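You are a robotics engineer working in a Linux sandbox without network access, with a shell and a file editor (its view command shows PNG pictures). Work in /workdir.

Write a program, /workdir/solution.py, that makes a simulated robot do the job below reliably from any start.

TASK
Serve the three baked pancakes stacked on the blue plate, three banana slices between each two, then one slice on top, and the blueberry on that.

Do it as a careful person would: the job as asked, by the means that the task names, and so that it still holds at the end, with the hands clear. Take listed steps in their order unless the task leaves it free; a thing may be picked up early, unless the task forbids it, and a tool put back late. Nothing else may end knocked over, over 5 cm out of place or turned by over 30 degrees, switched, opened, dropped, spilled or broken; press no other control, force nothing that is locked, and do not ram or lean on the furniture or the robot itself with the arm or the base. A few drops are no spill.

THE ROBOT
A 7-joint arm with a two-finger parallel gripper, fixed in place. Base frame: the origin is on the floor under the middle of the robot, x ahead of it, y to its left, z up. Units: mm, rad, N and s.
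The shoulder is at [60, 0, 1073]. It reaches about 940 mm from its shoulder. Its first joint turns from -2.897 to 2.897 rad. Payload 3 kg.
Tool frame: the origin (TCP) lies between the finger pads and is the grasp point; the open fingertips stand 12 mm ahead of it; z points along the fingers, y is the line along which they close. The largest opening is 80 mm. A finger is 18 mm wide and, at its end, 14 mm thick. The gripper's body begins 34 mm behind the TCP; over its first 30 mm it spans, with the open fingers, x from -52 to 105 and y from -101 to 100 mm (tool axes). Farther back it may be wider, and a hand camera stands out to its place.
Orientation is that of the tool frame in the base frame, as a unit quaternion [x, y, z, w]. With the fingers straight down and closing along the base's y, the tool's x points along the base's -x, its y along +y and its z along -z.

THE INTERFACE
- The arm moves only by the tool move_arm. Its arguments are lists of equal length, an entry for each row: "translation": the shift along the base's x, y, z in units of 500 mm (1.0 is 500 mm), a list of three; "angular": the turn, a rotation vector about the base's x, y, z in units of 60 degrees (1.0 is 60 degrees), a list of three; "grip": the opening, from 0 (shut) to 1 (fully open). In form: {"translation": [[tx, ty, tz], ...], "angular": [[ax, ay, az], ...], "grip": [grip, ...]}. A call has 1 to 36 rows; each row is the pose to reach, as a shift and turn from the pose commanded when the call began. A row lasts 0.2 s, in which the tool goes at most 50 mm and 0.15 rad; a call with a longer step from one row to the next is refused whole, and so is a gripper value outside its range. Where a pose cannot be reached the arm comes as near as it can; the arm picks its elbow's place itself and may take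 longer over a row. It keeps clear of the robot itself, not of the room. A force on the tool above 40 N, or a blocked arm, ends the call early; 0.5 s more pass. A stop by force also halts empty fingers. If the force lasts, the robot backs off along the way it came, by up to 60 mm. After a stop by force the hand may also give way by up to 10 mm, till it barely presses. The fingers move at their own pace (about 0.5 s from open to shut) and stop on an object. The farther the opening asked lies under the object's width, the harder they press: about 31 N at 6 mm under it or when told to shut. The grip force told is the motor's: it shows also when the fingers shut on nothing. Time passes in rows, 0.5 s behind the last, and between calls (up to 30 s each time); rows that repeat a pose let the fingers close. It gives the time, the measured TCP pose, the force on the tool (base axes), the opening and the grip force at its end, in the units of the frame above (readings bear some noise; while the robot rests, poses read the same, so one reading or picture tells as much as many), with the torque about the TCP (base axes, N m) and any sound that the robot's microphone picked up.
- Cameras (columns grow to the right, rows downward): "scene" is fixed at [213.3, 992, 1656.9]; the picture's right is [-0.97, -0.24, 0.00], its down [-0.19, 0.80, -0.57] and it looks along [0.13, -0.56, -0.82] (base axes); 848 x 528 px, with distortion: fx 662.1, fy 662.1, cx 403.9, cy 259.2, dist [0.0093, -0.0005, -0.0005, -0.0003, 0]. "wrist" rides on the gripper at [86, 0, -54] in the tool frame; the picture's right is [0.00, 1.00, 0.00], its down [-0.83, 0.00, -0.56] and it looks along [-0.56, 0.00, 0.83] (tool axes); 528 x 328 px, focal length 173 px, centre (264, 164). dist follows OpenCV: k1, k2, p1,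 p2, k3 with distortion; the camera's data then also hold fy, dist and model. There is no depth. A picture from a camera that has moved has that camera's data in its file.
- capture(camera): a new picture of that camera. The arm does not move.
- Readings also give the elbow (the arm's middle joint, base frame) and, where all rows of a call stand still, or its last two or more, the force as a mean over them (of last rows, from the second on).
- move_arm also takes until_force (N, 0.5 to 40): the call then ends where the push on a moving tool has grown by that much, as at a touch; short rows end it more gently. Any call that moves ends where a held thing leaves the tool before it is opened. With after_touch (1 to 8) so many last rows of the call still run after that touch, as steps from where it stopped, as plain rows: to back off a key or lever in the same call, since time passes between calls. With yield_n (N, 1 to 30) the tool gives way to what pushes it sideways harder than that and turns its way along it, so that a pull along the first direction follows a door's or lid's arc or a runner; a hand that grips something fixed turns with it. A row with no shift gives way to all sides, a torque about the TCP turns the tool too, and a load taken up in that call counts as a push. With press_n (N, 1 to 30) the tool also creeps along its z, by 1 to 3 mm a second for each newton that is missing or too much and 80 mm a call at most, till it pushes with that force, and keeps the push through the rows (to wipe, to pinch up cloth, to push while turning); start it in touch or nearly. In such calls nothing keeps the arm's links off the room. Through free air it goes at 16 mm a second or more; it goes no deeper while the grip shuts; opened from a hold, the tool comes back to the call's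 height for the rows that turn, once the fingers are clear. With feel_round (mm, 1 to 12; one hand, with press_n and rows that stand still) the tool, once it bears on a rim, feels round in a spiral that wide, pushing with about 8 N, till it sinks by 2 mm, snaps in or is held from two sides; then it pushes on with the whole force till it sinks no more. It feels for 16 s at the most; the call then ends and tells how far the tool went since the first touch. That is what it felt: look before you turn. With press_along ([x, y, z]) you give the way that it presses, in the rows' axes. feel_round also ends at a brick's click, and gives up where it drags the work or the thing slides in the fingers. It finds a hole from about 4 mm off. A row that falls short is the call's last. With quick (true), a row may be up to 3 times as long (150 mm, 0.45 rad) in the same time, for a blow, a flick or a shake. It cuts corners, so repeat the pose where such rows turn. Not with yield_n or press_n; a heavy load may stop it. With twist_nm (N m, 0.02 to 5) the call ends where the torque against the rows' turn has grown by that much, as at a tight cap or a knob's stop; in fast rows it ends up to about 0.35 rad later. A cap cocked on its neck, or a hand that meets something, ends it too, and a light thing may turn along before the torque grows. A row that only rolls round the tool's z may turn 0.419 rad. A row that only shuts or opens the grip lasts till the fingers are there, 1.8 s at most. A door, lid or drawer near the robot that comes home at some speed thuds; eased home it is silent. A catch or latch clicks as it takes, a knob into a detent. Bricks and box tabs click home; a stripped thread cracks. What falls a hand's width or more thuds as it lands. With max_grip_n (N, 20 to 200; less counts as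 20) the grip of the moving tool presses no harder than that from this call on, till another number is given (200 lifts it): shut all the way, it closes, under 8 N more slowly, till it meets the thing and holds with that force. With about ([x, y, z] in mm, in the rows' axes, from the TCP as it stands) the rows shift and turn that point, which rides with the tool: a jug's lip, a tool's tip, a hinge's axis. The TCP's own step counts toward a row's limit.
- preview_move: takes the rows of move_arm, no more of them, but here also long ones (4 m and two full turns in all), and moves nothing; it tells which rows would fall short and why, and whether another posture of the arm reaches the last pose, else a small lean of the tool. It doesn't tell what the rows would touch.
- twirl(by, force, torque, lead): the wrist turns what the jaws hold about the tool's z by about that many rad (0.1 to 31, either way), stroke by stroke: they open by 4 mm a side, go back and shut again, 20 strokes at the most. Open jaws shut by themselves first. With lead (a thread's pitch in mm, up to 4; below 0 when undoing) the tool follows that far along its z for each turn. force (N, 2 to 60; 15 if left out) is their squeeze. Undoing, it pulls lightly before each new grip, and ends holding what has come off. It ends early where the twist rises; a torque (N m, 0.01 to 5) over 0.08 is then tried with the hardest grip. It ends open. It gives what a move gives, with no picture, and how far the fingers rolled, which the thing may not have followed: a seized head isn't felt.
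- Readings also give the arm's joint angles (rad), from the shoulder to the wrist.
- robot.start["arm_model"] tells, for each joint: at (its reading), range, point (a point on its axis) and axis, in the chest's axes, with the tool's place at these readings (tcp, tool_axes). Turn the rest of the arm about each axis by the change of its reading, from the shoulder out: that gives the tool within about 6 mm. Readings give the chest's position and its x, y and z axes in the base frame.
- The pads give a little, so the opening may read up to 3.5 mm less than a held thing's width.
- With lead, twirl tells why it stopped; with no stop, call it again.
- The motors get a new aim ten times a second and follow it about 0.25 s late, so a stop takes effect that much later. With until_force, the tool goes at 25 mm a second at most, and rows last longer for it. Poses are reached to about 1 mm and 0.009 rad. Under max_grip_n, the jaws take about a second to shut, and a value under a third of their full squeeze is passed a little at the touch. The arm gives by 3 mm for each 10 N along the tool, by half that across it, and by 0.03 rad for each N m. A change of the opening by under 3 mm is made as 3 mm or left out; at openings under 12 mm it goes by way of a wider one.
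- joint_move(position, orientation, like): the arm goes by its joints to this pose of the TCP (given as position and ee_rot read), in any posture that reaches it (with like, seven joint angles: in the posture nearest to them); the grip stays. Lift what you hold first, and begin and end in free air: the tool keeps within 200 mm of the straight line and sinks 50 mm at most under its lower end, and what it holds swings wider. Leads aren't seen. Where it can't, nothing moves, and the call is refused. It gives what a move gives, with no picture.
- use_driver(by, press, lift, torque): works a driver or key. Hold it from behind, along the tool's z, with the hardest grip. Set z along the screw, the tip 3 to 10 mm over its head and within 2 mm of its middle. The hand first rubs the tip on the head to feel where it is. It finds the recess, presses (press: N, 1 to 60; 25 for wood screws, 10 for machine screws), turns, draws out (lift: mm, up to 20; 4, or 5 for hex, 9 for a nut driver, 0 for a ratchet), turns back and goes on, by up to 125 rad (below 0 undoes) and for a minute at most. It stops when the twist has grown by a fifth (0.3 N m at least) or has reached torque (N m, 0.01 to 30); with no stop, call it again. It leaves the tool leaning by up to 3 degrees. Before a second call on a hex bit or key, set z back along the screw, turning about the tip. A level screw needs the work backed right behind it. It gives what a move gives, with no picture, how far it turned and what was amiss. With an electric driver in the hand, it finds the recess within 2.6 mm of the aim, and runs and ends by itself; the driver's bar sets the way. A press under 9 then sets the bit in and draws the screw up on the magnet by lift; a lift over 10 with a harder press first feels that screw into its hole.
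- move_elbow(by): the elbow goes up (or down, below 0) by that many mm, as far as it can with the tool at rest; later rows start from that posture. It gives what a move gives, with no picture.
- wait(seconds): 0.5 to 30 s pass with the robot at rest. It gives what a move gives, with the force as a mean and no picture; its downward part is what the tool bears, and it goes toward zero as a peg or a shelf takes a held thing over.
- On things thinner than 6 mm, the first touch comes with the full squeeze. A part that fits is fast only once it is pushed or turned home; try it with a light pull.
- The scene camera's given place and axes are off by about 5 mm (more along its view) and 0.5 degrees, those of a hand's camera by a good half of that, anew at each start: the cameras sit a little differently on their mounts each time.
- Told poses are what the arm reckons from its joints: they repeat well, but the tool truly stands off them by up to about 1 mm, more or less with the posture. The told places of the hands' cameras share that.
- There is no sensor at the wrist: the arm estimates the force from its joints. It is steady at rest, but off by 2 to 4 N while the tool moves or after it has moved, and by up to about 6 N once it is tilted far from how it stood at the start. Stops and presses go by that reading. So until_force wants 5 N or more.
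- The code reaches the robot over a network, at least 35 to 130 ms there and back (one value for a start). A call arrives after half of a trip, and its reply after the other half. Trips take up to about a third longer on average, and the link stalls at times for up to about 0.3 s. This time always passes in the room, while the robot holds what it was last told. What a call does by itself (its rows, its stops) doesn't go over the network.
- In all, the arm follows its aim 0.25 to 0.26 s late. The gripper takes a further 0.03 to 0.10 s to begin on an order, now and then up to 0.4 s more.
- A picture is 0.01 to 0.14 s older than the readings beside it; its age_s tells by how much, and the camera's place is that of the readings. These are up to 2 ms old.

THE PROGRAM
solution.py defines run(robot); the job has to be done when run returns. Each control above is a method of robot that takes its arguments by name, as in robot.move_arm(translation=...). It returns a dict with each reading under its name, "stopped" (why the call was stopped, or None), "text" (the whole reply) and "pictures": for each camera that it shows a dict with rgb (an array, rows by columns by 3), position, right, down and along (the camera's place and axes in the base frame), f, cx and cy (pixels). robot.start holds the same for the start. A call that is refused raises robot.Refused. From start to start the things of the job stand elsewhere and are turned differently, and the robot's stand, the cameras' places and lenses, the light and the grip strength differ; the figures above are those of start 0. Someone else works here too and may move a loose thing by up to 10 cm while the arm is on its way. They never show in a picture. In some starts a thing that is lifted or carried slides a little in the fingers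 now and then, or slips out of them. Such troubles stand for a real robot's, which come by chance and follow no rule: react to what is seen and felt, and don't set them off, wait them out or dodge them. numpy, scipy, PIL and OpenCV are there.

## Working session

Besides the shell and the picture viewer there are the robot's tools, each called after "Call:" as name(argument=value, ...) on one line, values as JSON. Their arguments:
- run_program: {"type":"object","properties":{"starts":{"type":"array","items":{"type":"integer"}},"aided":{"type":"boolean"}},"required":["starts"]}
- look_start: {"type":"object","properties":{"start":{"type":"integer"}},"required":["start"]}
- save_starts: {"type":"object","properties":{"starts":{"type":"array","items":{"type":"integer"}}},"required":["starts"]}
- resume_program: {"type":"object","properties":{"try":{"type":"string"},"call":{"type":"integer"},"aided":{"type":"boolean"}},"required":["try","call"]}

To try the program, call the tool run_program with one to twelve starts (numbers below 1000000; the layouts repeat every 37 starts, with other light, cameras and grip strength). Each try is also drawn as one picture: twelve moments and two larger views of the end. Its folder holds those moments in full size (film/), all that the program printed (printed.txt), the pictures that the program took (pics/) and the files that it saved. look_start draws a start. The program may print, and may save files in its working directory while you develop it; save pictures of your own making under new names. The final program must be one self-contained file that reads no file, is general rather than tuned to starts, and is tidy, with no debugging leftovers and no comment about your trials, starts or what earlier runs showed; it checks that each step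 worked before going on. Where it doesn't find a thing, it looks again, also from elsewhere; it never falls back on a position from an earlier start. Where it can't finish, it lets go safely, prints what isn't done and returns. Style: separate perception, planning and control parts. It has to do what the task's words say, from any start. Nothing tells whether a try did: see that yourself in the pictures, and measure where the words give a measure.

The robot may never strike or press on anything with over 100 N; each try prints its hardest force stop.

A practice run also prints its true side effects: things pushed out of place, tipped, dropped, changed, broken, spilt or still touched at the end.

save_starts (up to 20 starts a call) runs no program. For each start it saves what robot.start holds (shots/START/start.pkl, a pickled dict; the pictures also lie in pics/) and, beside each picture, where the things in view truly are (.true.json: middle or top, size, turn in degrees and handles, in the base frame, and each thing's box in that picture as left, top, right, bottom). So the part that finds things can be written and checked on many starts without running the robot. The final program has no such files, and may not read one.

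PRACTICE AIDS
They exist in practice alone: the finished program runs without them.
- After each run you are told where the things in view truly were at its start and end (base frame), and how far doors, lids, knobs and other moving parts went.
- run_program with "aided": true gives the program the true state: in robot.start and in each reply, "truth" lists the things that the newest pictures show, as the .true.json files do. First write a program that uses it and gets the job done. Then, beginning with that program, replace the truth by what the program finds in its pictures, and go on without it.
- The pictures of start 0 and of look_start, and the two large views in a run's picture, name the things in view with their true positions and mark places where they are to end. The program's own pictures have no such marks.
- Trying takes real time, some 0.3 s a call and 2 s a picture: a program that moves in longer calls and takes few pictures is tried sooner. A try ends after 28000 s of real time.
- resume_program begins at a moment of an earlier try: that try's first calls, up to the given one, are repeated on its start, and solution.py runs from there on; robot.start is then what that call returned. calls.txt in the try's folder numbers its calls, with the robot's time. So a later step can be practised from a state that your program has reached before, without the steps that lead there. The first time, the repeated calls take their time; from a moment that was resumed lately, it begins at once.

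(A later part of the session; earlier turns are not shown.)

Call:
run_program(starts=[25900,25901,25902,25903,25904,25905,25906,25907], aided=true)

```text
start 25900: the program ran to its end; ended at 432 s after 332 calls; force stops 0; side effects: none; picture: runs/054_start25900/film.png
truly, at the start (base frame, mm): baked pancake middle [188.0, 703.0, 821.0], turned -43.0 degrees; baked pancake middle [268.0, 629.0, 821.0], turned 27.0 degrees; baked pancake middle [358.0, 715.0, 821.0], turned 97.0 degrees; banana slice middle [630.0, 414.0, 779.0], turned -71.0 degrees; banana slice middle [651.0, 351.0, 779.0], turned -40.0 degrees; banana slice middle [673.0, 289.0, 779.0], turned -9.0 degrees; banana slice middle [696.0, 436.0, 779.0], turned 22.0 degrees; banana slice middle [718.0, 374.0, 779.0], turned 53.0 degrees; banana slice middle [739.0, 311.0, 779.0], turned 84.0 degrees; banana slice middle [793.0, 364.0, 779.0], turned 115.0 degrees; blueberry middle [771.0, 429.0, 778.0], turned -71.0 degrees; blue plate middle [491.0, 567.0, 770.0], turned -28.0 degrees; pancake rack middle [278.0, 720.0, 787.0], turned -43.0 degrees
truly, at the end (base frame, mm): baked pancake middle [489.0, 565.0, 826.0], turned -108.0 degrees; baked pancake middle [490.0, 566.0, 799.0], turned -43.0 degrees; baked pancake middle [492.0, 566.0, 772.0], turned 87.0 degrees; banana slice middle [518.0, 545.0, 786.0], turned -56.0 degrees; banana slice middle [491.0, 596.0, 813.0], turned 19.0 degrees; banana slice middle [499.0, 595.0, 786.0], turned 40.0 degrees; banana slice middle [519.0, 550.0, 813.0], turned 73.0 degrees; banana slice middle [489.0, 564.0, 840.0], turned 126.0 degrees; blueberry middle [489.0, 563.0, 854.0], turned -79.0 degrees; blue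 plate middle [491.0, 567.0, 770.0], turned -28.0 degrees; pancake rack middle [278.0, 720.0, 787.0], turned -43.0 degrees; fruit board middle [718.0, 374.0, 766.0], turned -71.0 degrees
FAULT lay 0 70 0 at 66.1
At 75 s: the plate is not where it was expected. Looking again.
Done: three pancakes, three slices between each two, and a slice and the berry on top.

start 25901: the program ran to its end; ended at 445 s after 332 calls; force stops 0; side effects: none; picture: runs/054_start25901/film.png
truly, at the start (base frame, mm): baked pancake middle [332.0, 745.0, 821.0], turned -29.0 degrees; baked pancake middle [426.0, 692.0, 821.0], turned 41.0 degrees; baked pancake middle [494.0, 796.0, 821.0], turned 111.0 degrees; banana slice middle [619.0, 241.0, 779.0], turned -26.0 degrees; banana slice middle [678.0, 213.0, 779.0], turned 5.0 degrees; banana slice middle [737.0, 184.0, 779.0], turned 36.0 degrees; banana slice middle [649.0, 304.0, 779.0], turned 67.0 degrees; banana slice middle [709.0, 276.0, 779.0], turned 98.0 degrees; banana slice middle [768.0, 247.0, 779.0], turned 129.0 degrees; banana slice middle [768.0, 322.0, 779.0], turned 160.0 degrees; blueberry middle [707.0, 352.0, 778.0], turned -26.0 degrees; blue plate middle [515.0, 493.0, 770.0], turned -34.0 degrees; pancake rack middle [415.0, 782.0, 787.0], turned -29.0 degrees
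truly, at the end (base frame, mm): baked pancake middle [521.0, 490.0, 826.0], turned -102.0 degrees; baked pancake middle [519.0, 491.0, 799.0], turned -15.0 degrees; baked pancake middle [516.0, 491.0, 772.0], turned 135.0 degrees; banana slice middle [521.0, 489.0, 840.0], turned 68.0 degrees; banana slice middle [543.0, 472.0, 786.0], turned 84.0 degrees; banana slice middle [543.0, 468.0, 813.0], turned 180.0 degrees; blueberry middle [521.0, 488.0, 854.0], turned -9.0 degrees; blue plate middle [515.0, 493.0, 770.0], turned -34.0 degrees; pancake rack middle [415.0, 782.0, 787.0], turned -29.0 degrees; fruit board middle [709.0, 276.0, 766.0], turned -26.0 degrees
FAULT lay 0 95 90 at 69.0
At 79 s: the plate is not where it was expected. Looking again.
Done: three pancakes, three slices between each two, and a slice and the berry on top.

start 25902: the program ran to its end; ended at 339 s after 292 calls; force stops 0; side effects: none; picture: runs/054_start25902/film.png
truly, at the start (base frame, mm): baked pancake middle [100.0, 699.0, 821.0], turned -43.0 degrees; baked pancake middle [179.0, 625.0, 821.0], turned 27.0 degrees; baked pancake middle [269.0, 711.0, 821.0], turned 97.0 degrees; banana slice middle [460.0, 353.0, 779.0], turned -40.0 degrees; banana slice middle [511.0, 310.0, 779.0], turned -9.0 degrees; banana slice middle [561.0, 268.0, 779.0], turned 22.0 degrees; banana slice middle [506.0, 407.0, 779.0], turned 53.0 degrees; banana slice middle [556.0, 364.0, 779.0], turned 84.0 degrees; banana slice middle [606.0, 321.0, 779.0], turned 115.0 degrees; banana slice middle [625.0, 394.0, 779.0], turned 146.0 degrees; blueberry middle [573.0, 438.0, 778.0], turned -40.0 degrees; blue plate middle [387.0, 576.0, 770.0], turned -52.0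 degrees; fruit board middle [556.0, 364.0, 766.0], turned -40.0 degrees; pancake rack middle [189.0, 716.0, 787.0], turned -43.0 degrees
truly, at the end (base frame, mm): baked pancake middle [306.0, 548.0, 826.0], turned -84.0 degrees; baked pancake middle [309.0, 549.0, 799.0], turned -2.0 degrees; baked pancake middle [312.0, 549.0, 772.0], turned 110.0 degrees; banana slice middle [342.0, 552.0, 813.0], turned 79.0 degrees; banana slice middle [305.0, 548.0, 840.0], turned 165.0 degrees; banana slice middle [344.0, 552.0, 786.0], turned 73.0 degrees; banana slice middle [301.0, 519.0, 786.0], turned 113.0 degrees; banana slice middle [299.0, 519.0, 813.0], turned 149.0 degrees; blueberry middle [305.0, 548.0, 854.0], turned -15.0 degrees; blue plate middle [313.0, 549.0, 770.0], turned -53.0 degrees; pancake rack middle [189.0, 716.0, 787.0], turned -43.0 degrees; fruit board middle [556.0, 364.0, 766.0], turned -40.0 degrees
Done: three pancakes, three slices between each two, and a slice and the berry on top.

start 25903: the program ran to its end; ended at 372 s after 297 calls; force stops 0; side effects: none; picture: runs/054_start25903/film.png
truly, at the start (base frame, mm): baked pancake middle [118.0, 555.0, 821.0], turned -64.0 degrees; baked pancake middle [164.0, 458.0, 821.0], turned 6.0 degrees; baked pancake middle [280.0, 504.0, 821.0], turned 76.0 degrees; banana slice middle [600.0, 247.0, 779.0], turned -47.0 degrees; banana slice middle [645.0, 199.0, 779.0], turned -16.0 degrees; banana slice middle [690.0, 151.0, 779.0], turned 15.0 degrees; banana slice middle [652.0, 295.0, 779.0], turned 46.0 degrees; banana slice middle [697.0, 247.0, 779.0], turned 77.0 degrees; banana slice middle [742.0, 199.0, 779.0], turned 108.0 degrees;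 banana slice middle [769.0, 269.0, 779.0], turned 139.0 degrees; blueberry middle [722.0, 319.0, 778.0], turned -47.0 degrees; blue plate middle [455.0, 356.0, 770.0], turned -129.0 degrees; pancake rack middle [208.0, 538.0, 787.0], turned -64.0 degrees
truly, at the end (base frame, mm): baked pancake middle [455.0, 355.0, 799.0], turned -156.0 degrees; baked pancake middle [457.0, 353.0, 826.0], turned -69.0 degrees; baked pancake middle [456.0, 357.0, 772.0], turned 97.0 degrees; banana slice middle [467.0, 384.0, 813.0], turned 45.0 degrees; banana slice middle [477.0, 380.0, 786.0], turned -58.0 degrees; banana slice middle [457.0, 353.0, 840.0], turned 134.0 degrees; blueberry middle [457.0, 353.0, 854.0], turned -31.0 degrees; blue plate middle [455.0, 356.0, 770.0], turned -129.0 degrees; pancake rack middle [208.0, 538.0, 787.0], turned -64.0 degrees; fruit board middle [697.0, 247.0, 766.0], turned -47.0 degrees
FAULT lay 0 80 270 at 68.6
Done: three pancakes, three slices between each two, and a slice and the berry on top.

start 25904: the program ran to its end; ended at 379 s after 297 calls; force stops 0; side effects: none; picture: runs/054_start25904/film.png
truly, at the start (base frame, mm): baked pancake middle [155.0, 782.0, 821.0], turned -46.0 degrees; baked pancake middle [230.0, 704.0, 821.0], turned 24.0 degrees; baked pancake middle [325.0, 784.0, 821.0], turned 94.0 degrees; banana slice middle [510.0, 335.0, 779.0], turned -55.0 degrees; banana slice middle [548.0, 281.0, 779.0], turned -24.0 degrees; banana slice middle [586.0, 227.0, 779.0], turned 7.0 degrees; banana slice middle [567.0, 375.0, 779.0], turned 38.0 degrees; banana slice middle [605.0, 322.0, 779.0], turned 69.0 degrees; banana slice middle [644.0, 268.0, 779.0], turned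 100.0 degrees; banana slice middle [680.0, 334.0, 779.0], turned 131.0 degrees; blueberry middle [641.0, 389.0, 778.0], turned -55.0 degrees; blue plate middle [434.0, 563.0, 770.0], turned -48.0 degrees
truly, at the end (base frame, mm): baked pancake middle [432.0, 562.0, 826.0], turned -112.0 degrees; baked pancake middle [432.0, 563.0, 799.0], turned -55.0 degrees; baked pancake middle [429.0, 564.0, 772.0], turned 128.0 degrees; banana slice middle [434.0, 562.0, 840.0], turned 145.0 degrees; banana slice middle [453.0, 541.0, 786.0], turned 56.0 degrees; banana slice middle [408.0, 542.0, 813.0], turned 133.0 degrees; blueberry middle [435.0, 561.0, 854.0], turned -33.0 degrees; blue plate middle [434.0, 563.0, 770.0], turned -48.0 degrees; pancake rack middle [246.0, 794.0, 787.0], turned -46.0 degrees; fruit board middle [605.0, 322.0, 766.0], turned -55.0 degrees
FAULT lay 1 70 90 at 185.7
Done: three pancakes, three slices between each two, and a slice and the berry on top.

start 25905: the program ran to its end; ended at 358 s after 302 calls; force stops 0; side effects: none; picture: runs/054_start25905/film.png
truly, at the start (base frame, mm): baked pancake middle [69.0, 670.0, 821.0], turned -31.0 degrees; baked pancake middle [161.0, 614.0, 821.0], turned 39.0 degrees; baked pancake middle [232.0, 716.0, 821.0], turned 109.0 degrees; banana slice middle [558.0, 414.0, 779.0], turned -64.0 degrees; banana slice middle [587.0, 354.0, 779.0], turned -33.0 degrees; banana slice middle [616.0, 295.0, 779.0], turned -2.0 degrees; banana slice middle [621.0, 444.0, 779.0], turned 29.0 degrees; banana slice middle [650.0, 385.0, 779.0], turned 60.0 degrees; banana slice middle [679.0, 326.0, 779.0], turned 91.0 degrees; banana slice middle [725.0, 386.0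, 779.0], turned 122.0 degrees; blueberry middle [695.0, 447.0, 778.0], turned -64.0 degrees; blue plate middle [329.0, 527.0, 770.0], turned -145.0 degrees; pancake rack middle [153.0, 705.0, 787.0], turned -31.0 degrees
truly, at the end (base frame, mm): baked pancake middle [327.0, 533.0, 826.0], turned -108.0 degrees; baked pancake middle [326.0, 531.0, 799.0], turned 8.0 degrees; baked pancake middle [326.0, 531.0, 772.0], turned 108.0 degrees; banana slice middle [359.0, 532.0, 786.0], turned -43.0 degrees; banana slice middle [327.0, 533.0, 840.0], turned 156.0 degrees; blueberry middle [327.0, 533.0, 854.0], turned -35.0 degrees; blue plate middle [329.0, 527.0, 770.0], turned -145.0 degrees; pancake rack middle [153.0, 705.0, 787.0], turned -31.0 degrees
FAULT lay 2 70 200 at 284.6
Done: three pancakes, three slices between each two, and a slice and the berry on top.

start 25906: the program ran to its end; ended at 387 s after 317 calls; force stops 0; side effects: none; picture: runs/054_start25906/film.png
truly, at the start (base frame, mm): baked pancake middle [-1.0, 663.0, 821.0], turned -31.0 degrees; baked pancake middle [92.0, 607.0, 821.0], turned 39.0 degrees; baked pancake middle [163.0, 709.0, 821.0], turned 109.0 degrees; banana slice middle [382.0, 321.0, 779.0], turned -46.0 degrees; banana slice middle [427.0, 273.0, 779.0], turned -15.0 degrees; banana slice middle [473.0, 225.0, 779.0], turned 16.0 degrees; banana slice middle [432.0, 369.0, 779.0], turned 47.0 degrees; banana slice middle [478.0, 321.0, 779.0], turned 78.0 degrees; banana slice middle [523.0, 274.0, 779.0], turned 109.0 degrees; banana slice middle [550.0, 344.0, 779.0], turned 140.0 degrees; blueberry middle [503.0, 394.0, 778.0], turned -46.0 degrees; blue plate middle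 [335.0, 580.0, 770.0], turned -53.0 degrees; pancake rack middle [84.0, 698.0, 787.0], turned -31.0 degrees
truly, at the end (base frame, mm): baked pancake middle [334.0, 581.0, 826.0], turned -107.0 degrees; baked pancake middle [336.0, 580.0, 799.0], turned -50.0 degrees; baked pancake middle [335.0, 580.0, 772.0], turned 109.0 degrees; banana slice middle [335.0, 582.0, 840.0], turned 142.0 degrees; banana slice middle [358.0, 557.0, 786.0], turned 138.0 degrees; banana slice middle [365.0, 566.0, 813.0], turned 166.0 degrees; blueberry middle [336.0, 583.0, 854.0], turned -9.0 degrees; blue plate middle [335.0, 580.0, 770.0], turned -53.0 degrees; pancake rack middle [84.0, 698.0, 787.0], turned -31.0 degrees; fruit board middle [478.0, 321.0, 766.0], turned -46.0 degrees
FAULT berry 3 60 45 at 333.1
At 347 s: the plate is not where it was expected. Looking again.
Done: three pancakes, three slices between each two, and a slice and the berry on top.

start 25907: the program ran to its end; ended at 385 s after 317 calls; force stops 0; side effects: none; picture: runs/054_start25907/film.png
truly, at the start (base frame, mm): baked pancake middle [166.0, 749.0, 821.0], turned -37.0 degrees; baked pancake middle [252.0, 684.0, 821.0], turned 33.0 degrees; baked pancake middle [334.0, 778.0, 821.0], turned 103.0 degrees; banana slice middle [583.0, 409.0, 779.0], turned -58.0 degrees; banana slice middle [618.0, 353.0, 779.0], turned -27.0 degrees; banana slice middle [653.0, 297.0, 779.0], turned 4.0 degrees; banana slice middle [642.0, 446.0, 779.0], turned 35.0 degrees; banana slice middle [677.0, 390.0, 779.0], turned 66.0 degrees; banana slice middle [712.0, 334.0, 779.0], turned 97.0 degrees; banana slice middle [752.0, 398.0, 779.0], turned 128.0 degrees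; blueberry middle [716.0, 456.0, 778.0], turned -58.0 degrees; blue plate middle [421.0, 538.0, 770.0], turned -54.0 degrees; fruit board middle [677.0, 390.0, 766.0], turned -58.0 degrees
truly, at the end (base frame, mm): baked pancake middle [422.0, 539.0, 826.0], turned -104.0 degrees; baked pancake middle [422.0, 538.0, 799.0], turned -29.0 degrees; baked pancake middle [421.0, 538.0, 772.0], turned 114.0 degrees; banana slice middle [452.0, 525.0, 786.0], turned -43.0 degrees; banana slice middle [420.0, 570.0, 813.0], turned 35.0 degrees; banana slice middle [420.0, 570.0, 786.0], turned 55.0 degrees; banana slice middle [451.0, 526.0, 813.0], turned 87.0 degrees; banana slice middle [422.0, 539.0, 840.0], turned 139.0 degrees; blueberry middle [422.0, 539.0, 854.0], turned -37.0 degrees; blue plate middle [421.0, 538.0, 770.0], turned -54.0 degrees; pancake rack middle [254.0, 776.0, 787.0], turned -37.0 degrees; fruit board middle [677.0, 390.0, 766.0], turned -58.0 degrees
FAULT slice 1 50 120 at 85.2
At 106 s: the plate is not where it was expected. Looking again.
Done: three pancakes, three slices between each two, and a slice and the berry on top.
```

```bash
cd /workdir && ls runs | tail -5 && ls runs/054_* | head -30; for f in runs/054_*/plate.txt runs/054_*/*/plate.txt; do [ -f "$f" ] && echo "== $f" && cat "$f" | head -40; done 2>/dev/null | head -150; awk 'length>120' src/*.py; wc -l src/*.py
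```

```text
054_start25904
054_start25905
054_start25906
054_start25907
x
runs/054_start25900:
calls.txt
closes.txt
elbow.txt
film
film.png
log.pkl
notes.txt
pics
plate.txt
printed.txt
solution.py

runs/054_start25901:
calls.txt
closes.txt
elbow.txt
film
film.png
log.pkl
notes.txt
pics
plate.txt
printed.txt
solution.py

runs/054_start25902:
calls.txt
closes.txt
elbow.txt
== runs/054_start25900/plate.txt
75 follow_plate 829 0.22 0.01 3.1
137 follow_plate 906 0.94 0.92 1.2
140 follow_plate 846 0.37 0.33 1.2
142 follow_plate 830 0.28 0.28 1.8
173 move_fruit 817 0.87 0.88 0.9
175 move_fruit 793 0.76 0.76 1.5
193 move_fruit 817 0.86 0.86 1.1
194 move_fruit 793 0.76 0.76 1.5
214 move_fruit 817 0.46 0.43 0.6
215 move_fruit 793 0.26 0.26 0.6
255 follow_plate 923 0.69 0.69 0.7
258 follow_plate 863 0.36 0.34 1.0
261 follow_plate 847 0.31 0.29 1.1
290 move_fruit 844 0.86 0.81 0.9
292 move_fruit 820 0.87 0.87 1.0
312 move_fruit 844 0.86 0.81 1.0
313 move_fruit 820 0.87 0.88 1.2
333 move_fruit 844 0.52 0.48 0.6
334 move_fruit 820 0.46 0.42 0.6
372 follow_plate 949 0.64 0.64 0.9
375 follow_plate 886 0.42 0.41 0.9
378 follow_plate 870 0.32 0.28 1.0
403 move_fruit 873 0.84 0.80 0.7
405 move_fruit 849 0.86 0.76 0.6
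423 move_fruit 889 0.82 0.83 0.6
424 move_fruit 864 0.84 0.84 0.8
== runs/054_start25901/plate.txt
79 follow_plate 831 0.17 0.00 0.0
149 follow_plate 907 0.46 0.39 0.4
151 follow_plate 847 0.32 0.29 0.5
154 follow_plate 831 0.17 0.16 1.2
185 move_fruit 817 0.87 0.88 0.3
187 move_fruit 793 0.77 0.78 0.4
205 move_fruit 817 0.88 0.88 0.5
206 move_fruit 793 0.78 0.79 0.6
225 move_fruit 817 0.46 0.43 0.7
227 move_fruit 793 0.24 0.24 1.1
270 follow_plate 924 0.71 0.71 0.8
273 follow_plate 864 0.41 0.37 0.8
276 follow_plate 847 0.41 0.36 0.5
302 move_fruit 844 0.87 0.81 0.9
304 move_fruit 820 0.87 0.88 0.9
323 move_fruit 844 0.86 0.81 0.6
324 move_fruit 820 0.86 0.84 0.7
344 move_fruit 844 0.53 0.51 0.4
346 move_fruit 820 0.48 0.44 0.1
386 follow_plate 948 0.63 0.63 1.1
388 follow_plate 888 0.49 0.49 1.6
391 follow_plate 872 0.37 0.33 1.2
415 move_fruit 871 0.89 0.83 0.8
417 move_fruit 847 0.87 0.79 0.3
435 move_fruit 886 0.91 0.87 0.4
436 move_fruit 862 0.90 0.83 0.6
== runs/054_start25902/plate.txt
67 follow_plate 905 0.76 0.76 0.7
69 follow_plate 845 0.33 0.32 0.8
72 follow_plate 829 0.21 0.19 2.5
98 move_fruit 817 0.86 0.86 0.4
99 move_fruit 793 0.76 0.76 0.5
119 move_fruit 819 0.55 0.56 0.3
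120 move_fruit 794 0.33 0.38 0.8
137 move_fruit 817 0.46 0.44 0.9
139 move_fruit 793 0.27 0.28 0.7
174 follow_plate 921 0.68 0.68 0.7
176 follow_plate 861 0.28 0.25 1.0
179 follow_plate 845 0.24 0.21 1.2
203 move_fruit 846 0.85 0.86 0.7
204 move_fruit 821 0.83 0.83 0.5
222 move_fruit 844 0.80 0.80 1.1
223 move_fruit 820 0.71 0.73 1.2
243 move_fruit 844 0.52 0.48 0.9
244 move_fruit 820 0.46 0.42 0.8
279 follow_plate 946 0.56 0.58 1.0
282 follow_plate 887 0.44 0.44 0.8
284 follow_plate 871 0.24 0.19 0.4
310 move_fruit 872 0.84 0.82 1.0
311 move_fruit 847 0.73 0.65 0.8
329 move_fruit 886 0.78 0.74 0.7
331 move_fruit 862 0.70 0.62 1.0
== runs/054_start25903/plate.txt
78 follow_plate 830 0.21 0.00 0.0
82 follow_plate 906 0.78 0.74 0.5
84 follow_plate 848 0.38 0.39 0.6
87 follow_plate 832 0.23 0.21 0.5
110 move_fruit 819 0.77 0.83 1.1
112 move_fruit 794 0.72 0.72 1.2
132 move_fruit 818 0.52 0.51 0.7
133 move_fruit 793 0.34 0.35 1.5
151 move_fruit 819 0.88 0.88 1.0
153 move_fruit 794 0.57 0.57 1.0
192 follow_plate 923 0.66 0.66 1.0
195 follow_plate 864 0.24 0.21 1.1
197 follow_plate 848 0.21 0.16 2.8
226 move_fruit 845 0.86 0.82 1.0
228 move_fruit 820 0.87 0.87 1.2
249 move_fruit 844 0.87 0.81 0.8
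250 move_fruit 820 0.88 0.85 0.8
271 move_fruit 846 0.86 0.84 0.7
272 move_fruit 821 0.87 0.88 0.7
310 follow_plate 947 0.62 0.62 1.0
313 follow_plate 884 0.46 0.47 0.8
316 follow_plate 870 0.24 0.21 0.8
341 move_fruit 871 0.90 0.84 0.9
343 move_fruit 847 0.78 0.68 0.9
362 move_fruit 886 0.91 0.88 1.0
363 move_fruit 862 0.83 0.79 1.2
== runs/054_start25904/plate.txt
74 follow_plate 905 0.91 0.86 1.4
76 follow_plate 845 0.40 0.39 1.8
79 follow_plate 828 0.28 0.26 1.9
105 move_fruit 817 0.81 0.88 0.8
106 move_fruit 793 0.50 0.54 0.9
128 move_fruit 819 0.76 0.78 1.0
129 move_fruit 794 0.71 0.72 1.3
150 move_fruit 817 0.44 0.42 0.6
151 move_fruit 793 0.24 0.24 0.7
196 follow_plate 850 0.26 0.01 0.5
199 follow_plate 923 0.68 0.68 0.8
201 follow_plate 863 0.28 0.23 0.9
204 follow_plate 847 0.24 0.19 0.5
232 move_fruit 845 0.86 0.85 1.4
234 move_fruit 820 0.86 0.86 1.6
253 move_fruit 844 0.88 0.81 0.5
255 move_fruit 820 0.87 0.86 0.8
275 move_fruit 844 0.53 0.48 0.8
277 move_fruit 820 0.46 0.42 1.1
316 follow_plate 947 0.63 0.63 0.9
319 follow_plate 887 0.49 0.56 1.3
322 follow_plate 871 0.31 0.27 1.4
349 move_fruit 872 0.88 0.82 0.4
351 move_fruit 847 0.88 0.80 0.5
369 move_fruit 886 0.91 0.87 0.9
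371 move_fruit 862 0.84 0.81 1.2
== runs/054_start25905/plate.txt
67 follow_plate 906 0.57 0.51 1.8
70 follow_plate 847 0.28 0.26 1.4
72 follow_plate 830 0.17 0.16 2.2
99 move_fruit 817 0.86 0.86 0.2
101 move_fruit 793 0.75 0.75 0.3
119 move_fruit 817 0.76 0.77 0.2
120 move_fruit 793 0.44 0.46 0.1
138 move_fruit 818 0.84 0.85 0.8
140 move_fruit 793 0.74 0.74 0.7
176 follow_plate 923 0.71 0.71 1.3
178 follow_plate 863 0.34 0.31 1.5
181 follow_plate 847 0.29 0.26 1.4
205 move_fruit 844 0.87 0.81 0.8
207 move_fruit 820 0.87 0.88 0.7
226 move_fruit 844 0.86 0.81 0.0
  110 src/a_base.py
  371 src/b_see.py
  514 src/c_plan.py
  137 src/d_arm.py
  555 src/e_job.py
 1687 total
```

```bash
cd /workdir && cat runs/054_*/plate.txt | awk '$5>0.05{r=$5/$4; if(min==""||r<min)min=r; if(mm==""||$5<mm)mm=$5; if($6>mo)mo=$6; n++} END{print n, "min ratio",min,"min matched",mm,"max off",mo}'; cat runs/054_*/plate.txt | awk '$5<=0.12 || $6>3'; sh dev/mk.sh; python -c "import ast;ast.parse(open('solution.py').read())"; grep -n "truth\|open(\|pickle\|spy\|fault" solution.py; wc solution.py; cat src/e_job.py
```

```text
200 min ratio 0.761905 min matched 0.16 max off 2.8
75 follow_plate 829 0.22 0.01 3.1
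79 follow_plate 831 0.17 0.00 0.0
78 follow_plate 830 0.21 0.00 0.0
196 follow_plate 850 0.26 0.01 0.5
295 follow_plate 874 0.24 0.01 2.9
347 move_fruit 862 0.89 0.03 10.3
106 move_fruit 793 0.78 0.03 8.8
118:Kind = namedtuple("Kind", "name radius height shape colour window", defaults=["open"])
536:    pancakes: list = field(default_factory=list)    # the middles of those not yet served
537:    slices: list = field(default_factory=list)      # the tops of those not on the stack
540:    layer: list = field(default_factory=list)       # the tops of the slices on that face
793:    costs = [min([grip.cost for grip in grips(middle, full)], default=np.inf) for middle in world.pancakes]
805:    return back * max(lengths, default=0)
942:        path = path[:1 + max(np.flatnonzero(outside(world.rack, path) < -2 * INSIDE_EDGE), default=-1)]
1230:        world.berry = min(pieces(BERRY, known), key=lambda middle: apart(middle, (known + [around])[0]), default=None)
1315:        offset = min([apart(berry, top) for berry, top in product(high, world.layer)], default=np.inf)
 1687 10284 82848 solution.py


# ======================================================================================
# The job
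# ======================================================================================

PANCAKES = 3
MOST_ROUNDS = 30        # the job takes eleven steps; the rest is for troubles
MOST_SETBACKS = 8       # troubles in a row
WORK_AREA, WORK_REACH = np.array([400.0, 450.0, TABLE_Z]), 620.0
LOOKOUTS = [at_height(SHOULDER + 620 * heading(turn * DEG), TABLE_Z) for turn in (50, 15, 85)]
FRUIT_OPENINGS = {"slice": (42.0, 29.6), "berry": (30.0, 15.0)}     # round the piece, and holding it


class Observer:
    """Looks at the table and keeps the world up to date."""

    def __init__(self, arm):
        self.arm, self.cameras, self.world = arm, Cameras(arm), World()
        self.served = 0             # pancakes on the plate
        self.setbacks = 0           # since the last step that worked; each leads to another way of trying

    def look_down(self, target, distance, behind=0.0, spin=None):
        """A view from the hand, with its camera at about this turn from straight outward, or as is handy."""
        if spin is None and self.setbacks > 1:
            spin = (130 + 100 * (self.setbacks % 3)) * DEG
        wish = (to_polar(self.arm.pose)[3], 1.0) if spin is None else (bearing(target) + spin, 3.0)
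        for pose in view_poses(target, distance, behind, *wish)[:24]:
            legs = route(self.arm.pose, pose, self.world)
            if self.arm.reaches(sum(legs, [])):
                self.arm.travel(legs)
                self.arm.raise_elbow()
                return self.cameras.wrist()
        raise Trouble("the camera can't be brought over the place")

    def wide_views(self):
        """Views of the whole table: from the fixed camera, then also from the hand at several places."""
        yield self.cameras.scene()
        for lookout in LOOKOUTS:
            yield self.look_down(lookout, 340, 60)
            yield self.cameras.scene()

    def roughly(self, name, spot):
        """What spot(view) gives in the first view of the whole table that shows the thing."""
        for view in self.wide_views():
            found = spot(view)
            if found:
                return found
        raise Trouble(f"no {name} found")

    def rough_plate(self):
        return self.roughly("plate", lambda view: candidates(view, PLATE, WORK_AREA + UP * PLATE.height, WORK_REACH))[0]

    def expect(self, kind, middle, tolerance, view=None):
        """The middle of a thing as the wrist camera sees it now; it has to be about where it is thought to be."""
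        view = view or self.cameras.wrist()
        sighting = sight(view, kind, middle, max(tolerance + 1, 5), 2.0 if kind is PLATE else 0.01)
        if not convincing(sighting, 0.06 if kind is PLATE else 0.3, 0.4) or apart(sighting.middle, middle) > tolerance:
            raise Trouble(f"the {kind.name} is not where it was expected")
        return at_height(sighting.middle, middle[2])

    def off_stack(self, place):
        return self.world.stack is None or apart(place, self.world.stack) > PANCAKE_R

    def survey(self):
        """Finds the plate and the fruit, and from them how the wrist camera sits on its mount."""
        world = self.world
        self.cameras.mount_error = np.zeros(6)
        world.plate = self.rough_plate()
        world.board = self.roughly("board", lambda view: find_board(view, WORK_AREA, WORK_REACH))
        plate_view, plate = self.look_at_plate(height_doubt=6.0)
        around = at_height(world.board.xy, BOARD_Z + SLICE_H)
        views = [self.look_down(around, 170, 35, spin * DEG) for spin in (130, 240, 340)]
        error = mount_error(views, [find(view, SLICE, around, 170) for view in views], plate_view, plate)
        if error is None:
            raise Trouble("the views of the slices don't agree")
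        self.cameras.mount_error = error
        for view in views:
            self.note_fruit(view.mounted(error), around)
        self.look_for_fruit(around)

    def note_fruit(self, view, around, reach=190):
        """Takes the loose fruit within reach of a place to be what this view shows there."""
        world = self.world
        if world.board is None or outside(world.board, around) < 0:
            world.board = find_board(view, around) or world.board

        def pieces(kind, known):
            seen = find_loose(view, kind, around, reach, world.ground)
            seen = [middle for middle in seen if not world.behind_stack(middle, view.position)]
            unseen = [middle for middle in known
                      if apart(middle, around) > reach - 20 or world.behind_stack(middle, view.position)
                      or share_of(view, "open", middle + ring(8) * kind.radius) < 0.99]
            return seen + [middle for middle in unseen if all(apart(middle, other) > SLICE_R for other in seen)]

        world.slices = pieces(SLICE, world.slices)
        known = [] if world.berry is None else [world.berry]
        world.berry = min(pieces(BERRY, known), key=lambda middle: apart(middle, (known + [around])[0]), default=None)

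    def search_fruit(self, kind):
        """Looks for a loose piece of fruit: on the board, round the stack, and wherever else one seems to lie."""
        world = self.world

        def places():
            yield at_height(world.board.xy, BOARD_Z)
            yield from (world.plate + PLATE_R * heading(bearing(world.plate) + turn * DEG) for turn in (180, 60, -60))
            for view in self.wide_views():
                yield from candidates(view, kind, at_height(WORK_AREA, TABLE_Z + kind.height), WORK_REACH, 0.4)[:4]

        for place in places():
            if self.off_stack(place) and apart(place, SHOULDER) < 900:
                self.look_for_fruit(place)
            if world.slices if kind is SLICE else world.berry is not None:
                return
        raise Trouble(f"no {kind.name} found")

    def look_for_fruit(self, around):
        self.note_fruit(self.look_down(at_height(around, BOARD_Z), 220, 35), around)

    def look_at_rack(self):
        """Finds the pancakes that are still on the rack, and the rack, on which two looks have to agree."""
        world = self.world

        def unserved(places):
            return [place for place in places if apart(place, world.plate) > PLATE_R]

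        def anywhere(view):
            return unserved(candidates(view, PANCAKE, at_height(WORK_AREA, RACK_Z + RIM_R), WORK_REACH))

        racks, confirmed = [world.rack] if world.rack else [], False
        for spin in [None, *np.array([240, 330, 150, 280, 200]) * DEG]:
            world.pancakes = world.pancakes or self.roughly("pancake", anywhere)
            around = at_height(np.mean(world.pancakes, axis=0), RACK_Z + RIM_R)
            around = (around + 3 * at_height(world.rack.xy, around[2])) / 4 if world.rack else around
            view = self.look_down(around, 220, 30, spin)
            world.pancakes, rack = unserved(find(view, PANCAKE, around, 260)), find_rack(view, around)
            if rack is None:
                continue
            confirmed = any(same_rack(rack, other) for other in racks)
            world.rack, racks = rack, racks + [rack]
            world.pancakes = [middle for middle in world.pancakes if outside(rack, middle) < 0]
            if confirmed and len(world.pancakes) >= PANCAKES - self.served:
                return
        if not confirmed or not world.pancakes:
            raise Trouble("the rack with the pancakes was not found")

    def move_plate(self, middle):
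        """Takes note that the plate stands here, with all that is on it."""
        world = self.world
        shift = at_height(middle - world.plate, 0.0)
        world.plate, world.layer = world.plate + shift, [top + shift for top in world.layer]
        world.stack = None if world.stack is None else world.stack + shift

    def look_at_plate(self, height_doubt=2.0):
        """A view from straight over the plate, and the plate's middle as it shows there."""
        world = self.world
        for _ in range(4):
            top = next_seat(world)
            view = self.look_down(top, 165)
            plates = find(view, PLATE, world.plate, 130, 0.5, height_doubt)
            self.move_plate(plates[0] if plates else self.rough_plate())
            if plates and apart(next_seat(world), top) < 20:
                return view, plates[0]
        raise Trouble("the plate was not found")

    def note_top(self, view):
        """Sees where the top pancake lies, and the fruit on and beside it."""
        world = self.world
        middles = find(view, PANCAKE, world.stack - UP * RIM_R, 80, 0.78, 3.0)
        if not middles:
            raise Trouble("the top pancake doesn't lie flat on the stack")
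        world.stack = at_height(middles[0], world.stack[2])
        world.layer = find(view, SLICE, world.stack + UP * SLICE_H, PANCAKE_R)
        self.note_fruit(view, world.plate, PLATE_R + 20)

    def note_crown(self, view):
        """Whether the berry sits in the middle of the top slice; notes if it lies elsewhere on the stack."""
        world = self.world
        high, low = (find(view, BERRY, world.stack + UP * (rise + BERRY.height), PANCAKE_R) for rise in (SLICE_H, 0.0))
        if high and not world.layer:
            sighting = sight(view, SLICE, at_height(high[0], world.stack[2] + SLICE_H))
            world.layer = [sighting.middle] if convincing(sighting) else []
        offset = min([apart(berry, top) for berry, top in product(high, world.layer)], default=np.inf)
        if offset < SLICE_R or low:
            world.berry = high[0] if offset < SLICE_R else low[0]
        elif world.berry is not None and not self.off_stack(world.berry):
            world.berry = None
        return offset < SLICE_R / 2


class Server(Observer):
    """Builds the stack step by step; after a trouble it puts back what it holds, looks again and goes on."""

    def __init__(self, robot):
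        super().__init__(Arm(robot))
        self.seats = None           # for the slices on the top pancake, counted from its middle
        self.back_out = None        # how to get the hand empty and into free air from where it is
        self.lost_at = None         # where a piece of fruit was missed or lost
        self.aim = None             # where the top pancake is meant to lie, counted from the plate's middle
        self.pushes_left = 0        # for bringing it there; the plate may slide along instead
        self.crowned = False        # whether the berry is in its place

    def go(self, goal, load=None, **pace):
        self.arm.travel(route(self.arm.pose, goal, self.world, load), **pace)

    def carry(self, goal, load, check, **pace):
        """Goes to the goal with a load; the check looks at it on arrival, and whenever it seems to have slipped."""
        for _ in range(8):
            try:
                self.go(goal, load, **pace)
                return check(self.cameras.wrist())
            except Slipped:
                check(self.cameras.wrist())
        raise Trouble("the load keeps slipping")

    # ---- pancakes

    def reachable_grip(self, middle, ways):
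        """The best grip that the arm can get to; after setbacks, one from another direction."""
        best = list({grip.azimuth: grip for grip in ways[::-1]}.values())
        best.sort(key=lambda grip: grip.cost)
        skipped = self.setbacks % min(len(best), 4)
        for grip in (best[skipped:] + best[:skipped])[:8]:
            front, under, lifting = scoop(middle, grip)
            legs = route(self.arm.pose, shifted(front, UP * 60), self.world)
            if self.arm.reaches(sum(legs, []) + [front, under, lifting[-1]]):
                return grip
        return best[skipped]

    def follow_pancake(self, middle, way=np.zeros(3)):
        """Where a pancake on the rack lies now; it may have gone along this way."""
        seen = self.expect(PANCAKE, middle + way / 2, np.linalg.norm(way) / 2 + 5)
        self.world.pancakes = self.world.without(middle).pancakes + [seen]
        return seen

    def draw_out(self, middle, grip):
        """Draws a pancake toward the rack's edge on the finger under it, and gives where it lies then.

        A finger that bears too near the rim slips off; it then goes in a little farther than seemed needed.
        """
        start = self.arm.pose
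        for _ in range(3):
            way = draw_way(middle, grip, self.world.rack)
            if not way.any():
                break
            lift = UP * DRAW_LIFT
            self.arm.travel([[shifted(start, by)] for by in (0.0, lift, lift + way, way)], step=4)
            before, middle = middle, self.follow_pancake(middle, way)
            if apart(before, middle) > np.linalg.norm(way) / 2 or depth_of(grip) < 39:
                break
            start = shifted(start, middle - before - 2 * unit(way))
        return middle

    def reach_under(self, middle, grip):
        """Slides a finger under a pancake's overhang and draws it out for a deep hold; gives its place and the grip."""
        arm, world = self.arm, self.world
        self.go(shifted(scoop(middle, grip).front, UP * 60))
        arm.raise_elbow()
        from_above, middle = middle, self.follow_pancake(middle)
        world.rack = world.rack._replace(xy=world.rack.xy + (middle - from_above)[:2])
        front, under, _ = scoop(middle, grip)
        arm.move(front, step=25)
        self.expect(PANCAKE, middle, 4)
        self.back_out = lambda: arm.move(shifted(arm.pose, front.p - under.p), step=10)
        arm.move(under, step=8)
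        for draws_left in (3, 2, 1, 0):
            middle = self.draw_out(self.follow_pancake(middle), grip)
            deeper = grips(middle, world, [grip.azimuth], to_draw=False)
            if not deeper:
                break
            grip = deeper[0]
            arm.move(scoop(middle, grip).under, step=6)
            can_draw = draws_left and draw_way(middle, grip, world.rack).any()
            if depth_of(grip) < (35 if can_draw else 41):
                return middle, grip
        raise Trouble("the finger doesn't get far enough under the pancake")

    def take_pancake(self, middle, grip):
        """Tips a pancake up on the finger under it, shuts the jaws round it and lifts it; gives the hold."""
        arm = self.arm
        front, under, lifting = scoop(middle, grip)
        rising = lifting + [lifting[-1]._replace(opening=opening) for opening in np.linspace(OPEN, 18, 15)]

        def let_down():
            arm.run(rising[::-1], releasing=True)
            arm.move(front, step=10)

        def put_back():
            self.go(shifted(wedged, UP * 35), held_points(hold), step=30, turn=0.1, releasing=True)
            arm.move(wedged, step=8, releasing=True)
            let_down()

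        arm.run(rising, releasing=True)
        self.back_out = let_down
        hold = see_hold(self.cameras.wrist(), expected_hold(grip))
        if hold is None or hold.middle[2] > 38.5:
            raise Trouble("the pancake doesn't lie deep enough between the jaws")
        arm.close_to(WEDGE)
        if arm.pose.opening > WEDGE + 2:
            raise Trouble("more than the pancake is between the jaws")
        wedged, hold = arm.pose, hold._replace(opening=arm.pose.opening)
        self.back_out, self.world = put_back, self.world.without(middle)
        arm.move(shifted(wedged, UP * 35), step=10, releasing=True)
        return self.check_hold(self.cameras.wrist(), hold)

    def check_hold(self, view, hold):
        hold = see_hold(view, hold)
        if hold is None:
            self.back_out = None
            raise Trouble("the pancake is not in the jaws")
        return hold

    def follow_plate(self, view):
        """Whether the plate has been moved; if so, takes note of where it is now."""
        try:
            self.expect(PLATE, self.world.plate, 5, view)
            return False
        except Trouble:
            for other in (view, self.cameras.scene()):
                for guess in candidates(other, PLATE, self.world.plate, 130, 0.35):
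                    sighting = sight(view, PLATE, guess, 20, 1.0)
                    if convincing(sighting, 0.2):
                        self.move_plate(sighting.middle)
                        return True
            raise

    def note_served(self):
        """Takes note that another pancake lies on the stack."""
        world, seat = self.world, next_seat(self.world)
        world.stack, world.layer = seat + UP * PANCAKE_H, []
        self.served, self.seats, self.aim, self.pushes_left = self.served + 1, None, seat - world.plate, 2

    def touch_down(self, hold):
        """Carries a pancake on till its far rim touches; gives how to lay it (None if things shifted) and the hold."""
        azimuths = lay_azimuths(hold, self.world)
        if not azimuths:
            raise Trouble("the hand has no room to lay the pancake down")
        plan = laying(hold, azimuths[0], self.world)
        for height, pace in ((60, 30), (0, 15)):
            view, hold = self.carry(shifted(plan.above, UP * height), held_points(hold),
                                    lambda view: (view, self.check_hold(view, hold)), step=pace, turn=0.1)
            plan = None if self.follow_plate(view) else laying(hold, azimuths[0], self.world)
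            if plan is None:
                return None, hold
        self.arm.move(plan.above, step=10, releasing=True)
        self.arm.move(plan.touch, step=5, releasing=True)
        return None if self.follow_plate(self.cameras.wrist()) else plan, hold

    def lay_pancake(self, hold):
        """Lets a held pancake down on its seat and draws the finger out from under it."""
        arm = self.arm
        for _ in range(4):
            plan, hold = self.touch_down(hold)
            if plan is not None:
                break
        else:
            raise Trouble("the plate doesn't stay in its place")
        self.back_out = lambda: arm.move(*plan.leaving, step=10, releasing=True)
        self.note_served()
        arm.run(plan.lowering, releasing=True)
        arm.run(plan.leaving[:-1], releasing=True)
        self.back_out = None
        arm.move(plan.leaving[-1], step=25, releasing=True)

    def push_pancake(self, middle, way):
        """Pushes a pancake along by its rim, with the jaws shut."""
        poses = pushing(middle, way, self.world)
        if poses is None:
            raise Trouble("the hand has no room to push the pancake")
        self.go(shifted(poses[0], UP * 40))
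        self.expect(*((PANCAKE, middle) if self.off_stack(middle) else (PLATE, self.world.plate)), 5)
        self.arm.move(poses[0], step=12)
        self.arm.move(*poses[1:], step=8, releasing=True)
        self.arm.move(poses[-2], shifted(poses[-2], UP * 40), step=15, releasing=True)

    def serve_pancake(self):
        """Serves the next pancake; if none can be gripped, pushes one to the rack's edge."""
        self.look_at_rack()
        middle, ways = next_pancake(self.world)
        if ways:
            self.lay_pancake(self.take_pancake(*self.reach_under(middle, self.reachable_grip(middle, ways))))
            return
        push = way_to_edge(self.world)
        if push is None:
            raise Trouble("no pancake is within reach of a finger")
        self.push_pancake(*push)

    def way_to_centre(self):
        """How a bare top pancake has to be pushed to lie well on the plate or the slices; None if it does."""
        way = at_height(self.world.plate + self.aim - self.world.stack, 0.0)
        if self.world.layer or not self.pushes_left or np.linalg.norm(way) < (23 if self.served == 1 else 12):
            return None
        return way if self.served > 1 else way - 10 * unit(way)

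    def centre_pancake(self):
        self.push_pancake(self.world.stack - UP * RIM_R, self.way_to_centre())
        self.pushes_left -= 1

    # ---- fruit

    def grip_fruit(self, kind, middle, stance, spin):
        """Comes down round a piece of fruit and closes on it; gives the pose, and the piece in the tool frame."""
        arm = self.arm
        wide, shut = FRUIT_OPENINGS[kind.name]
        self.go(shifted(fruit_pose(middle - UP * kind.height, stance, spin, wide), UP * 60))
        middle = self.expect(kind, middle, 6)
        take = fruit_pose(middle - UP * kind.height, stance, spin, wide)
        for height, pace in ((22, 25), (0, 10)):
            arm.move(shifted(take, UP * height), step=pace)
            self.expect(kind, middle, 3.5)
        arm.close_to(shut)
        return take, take.R.T @ (middle - take.p)

    def move_fruit(self, kind, middle, seat):
        """Takes a piece of fruit and sets it down with its underside on the seat."""
        arm, rest, wide = self.arm, self.world.without(middle), FRUIT_OPENINGS[kind.name][0]
        self.lost_at = middle
        grip = fruit_grip(middle - UP * kind.height, seat, wide, rest, (-25 - self.setbacks % 3 * 75) * DEG)
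        if grip is None:
            raise Trouble(f"the hand has no room at the {kind.name}")
        stance, take_spin, put_spin = grip
        take, held = self.grip_fruit(kind, middle, stance, take_spin)
        load = held + ring(8) * kind.radius + [0, 0, kind.height]

        def set_down(pose):
            arm.move(shifted(pose, UP * 0.5)._replace(opening=arm.pose.opening), step=8, releasing=True)

        def let_go():
            self.back_out = None
            arm.open_to(wide - 2)
            arm.move(shifted(arm.pose, UP * 30), step=20, releasing=True)

        def put_back():
            self.go(shifted(take, UP * 25)._replace(opening=arm.pose.opening), load, releasing=True)
            set_down(take)
            let_go()

        def check(view):
            if not any(shows_at(view, kind, placed(held, view.tool) - UP * sunk) for sunk in (1, 6)):
                self.back_out, self.lost_at = None, view.tool.p
                raise Trouble(f"the {kind.name} is not in the jaws")
            return view

        self.back_out, self.world = put_back, rest
        self.carry(shifted(arm.pose, UP * 25), load, check, step=15)
        put = fruit_pose(seat, stance, put_spin, arm.pose.opening)
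        self.expect(PLATE, self.world.plate, 5, self.carry(shifted(put, UP * 25), load, check, step=40))
        set_down(put)
        self.expect(PLATE, self.world.plate, 5)
        let_go()
        self.lost_at = None

    def free_seats(self):
        """The seats on the top pancake that still want a slice, and the slices on it that are on no seat."""
        world = self.world
        if self.seats is None and self.served == PANCAKES:
            self.seats = [np.zeros(3)]
        elif self.seats is None:
            self.seats = slice_seats(world)
        seats = [world.stack + offset for offset in self.seats]
        return ([seat for seat in seats if all(apart(seat, top) > 7 for top in world.layer)],
                [top for top in world.layer if all(apart(seat, top) > 7 for seat in seats)])

    def serve_slice(self):
        """Fills a free seat: with a slice that lies astray on the stack, or else with a loose one."""
        seats, strays = self.free_seats()
        if strays:
            top, seat = min(product(strays, seats), key=lambda pair: apart(*pair))
        else:
            if not self.world.slices:
                self.search_fruit(SLICE)
            slices = sorted(self.world.slices, key=lambda top: apart(top, self.world.plate))
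            top, seat = slices[self.setbacks // 2 % len(slices)], seats[0]
        self.move_fruit(SLICE, top, seat)

    def serve_berry(self):
        if self.world.berry is None:
            self.search_fruit(BERRY)
        self.move_fruit(BERRY, self.world.berry, self.world.layer[0])
        self.world.berry = self.world.layer[0] + UP * BERRY.height

    # ---- the whole

    def look_at_stack(self):
        """Sees how far the stack has got; a pancake that was lost on the way may have landed on it."""
        view = self.look_at_plate()[0]
        missing = self.served + len(self.world.pancakes) < PANCAKES
        if missing and find(view, PANCAKE, next_seat(self.world) + UP * RIM_R, 80, 0.78, 3.0):
            self.note_served()
        if self.served:
            self.note_top(view)
        self.crowned = self.served == PANCAKES and self.note_crown(view)

    def next_step(self):
        """What is to be done next; None when all is done."""
        if self.served and self.way_to_centre() is not None:
            return self.centre_pancake
        if self.served and self.free_seats()[0]:
            return self.serve_slice
        if self.served < PANCAKES:
            return self.serve_pancake
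        return None if self.crowned else self.serve_berry

    def free_hand(self, way):
        """Puts back what the hand holds and takes the hand this way, clear of things."""
        back_out, self.back_out = self.back_out, None
        try:
            if back_out:
                back_out()
            self.arm.move(shifted(self.arm.pose, way), step=20, releasing=True)
        except (Trouble, self.arm.robot.Refused) as trouble:
            print(f"While backing out: {trouble}.")

    def work(self):
        """Whether the stack is complete at the end."""
        surveyed = False
        for _ in range(MOST_ROUNDS):
            try:
                if not surveyed:
                    self.survey()
                    surveyed = True
                if self.lost_at is not None:
                    place, self.lost_at = self.lost_at, None
                    self.look_for_fruit(place)
                self.look_at_stack()
                step = self.next_step()
                if step is None:
                    return True
                step()
                self.setbacks = 0
            except (Trouble, self.arm.robot.Refused) as trouble:
                self.setbacks += 1
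                print(f"At {self.arm.reading['time_s']:.0f} s: {trouble}. Looking again.")
                self.free_hand(UP * 45)
                if self.setbacks == MOST_SETBACKS:
                    break
        return False

    def withdraw(self):
        """Takes the hand up and toward the robot, well away from the stack."""
        self.free_hand(80 * (UP - heading(bearing(self.arm.pose.p))))

    def left_to_do(self):
        slices = len(SLICE_TURNS) * (PANCAKES - max(self.served, 1)) + 1 - len(self.world.layer)
        return f"{PANCAKES - self.served} pancake(s), {max(slices, 0)} banana slice(s) and the blueberry"


def run(robot):
    server = Server(robot)
    done = server.work()
    server.withdraw()
    if done:
        print("Done: three pancakes, three slices between each two, and a slice and the berry on top.")
    else:
        print(f"Not done. Still to go on the stack: {server.left_to_do()}.")
```

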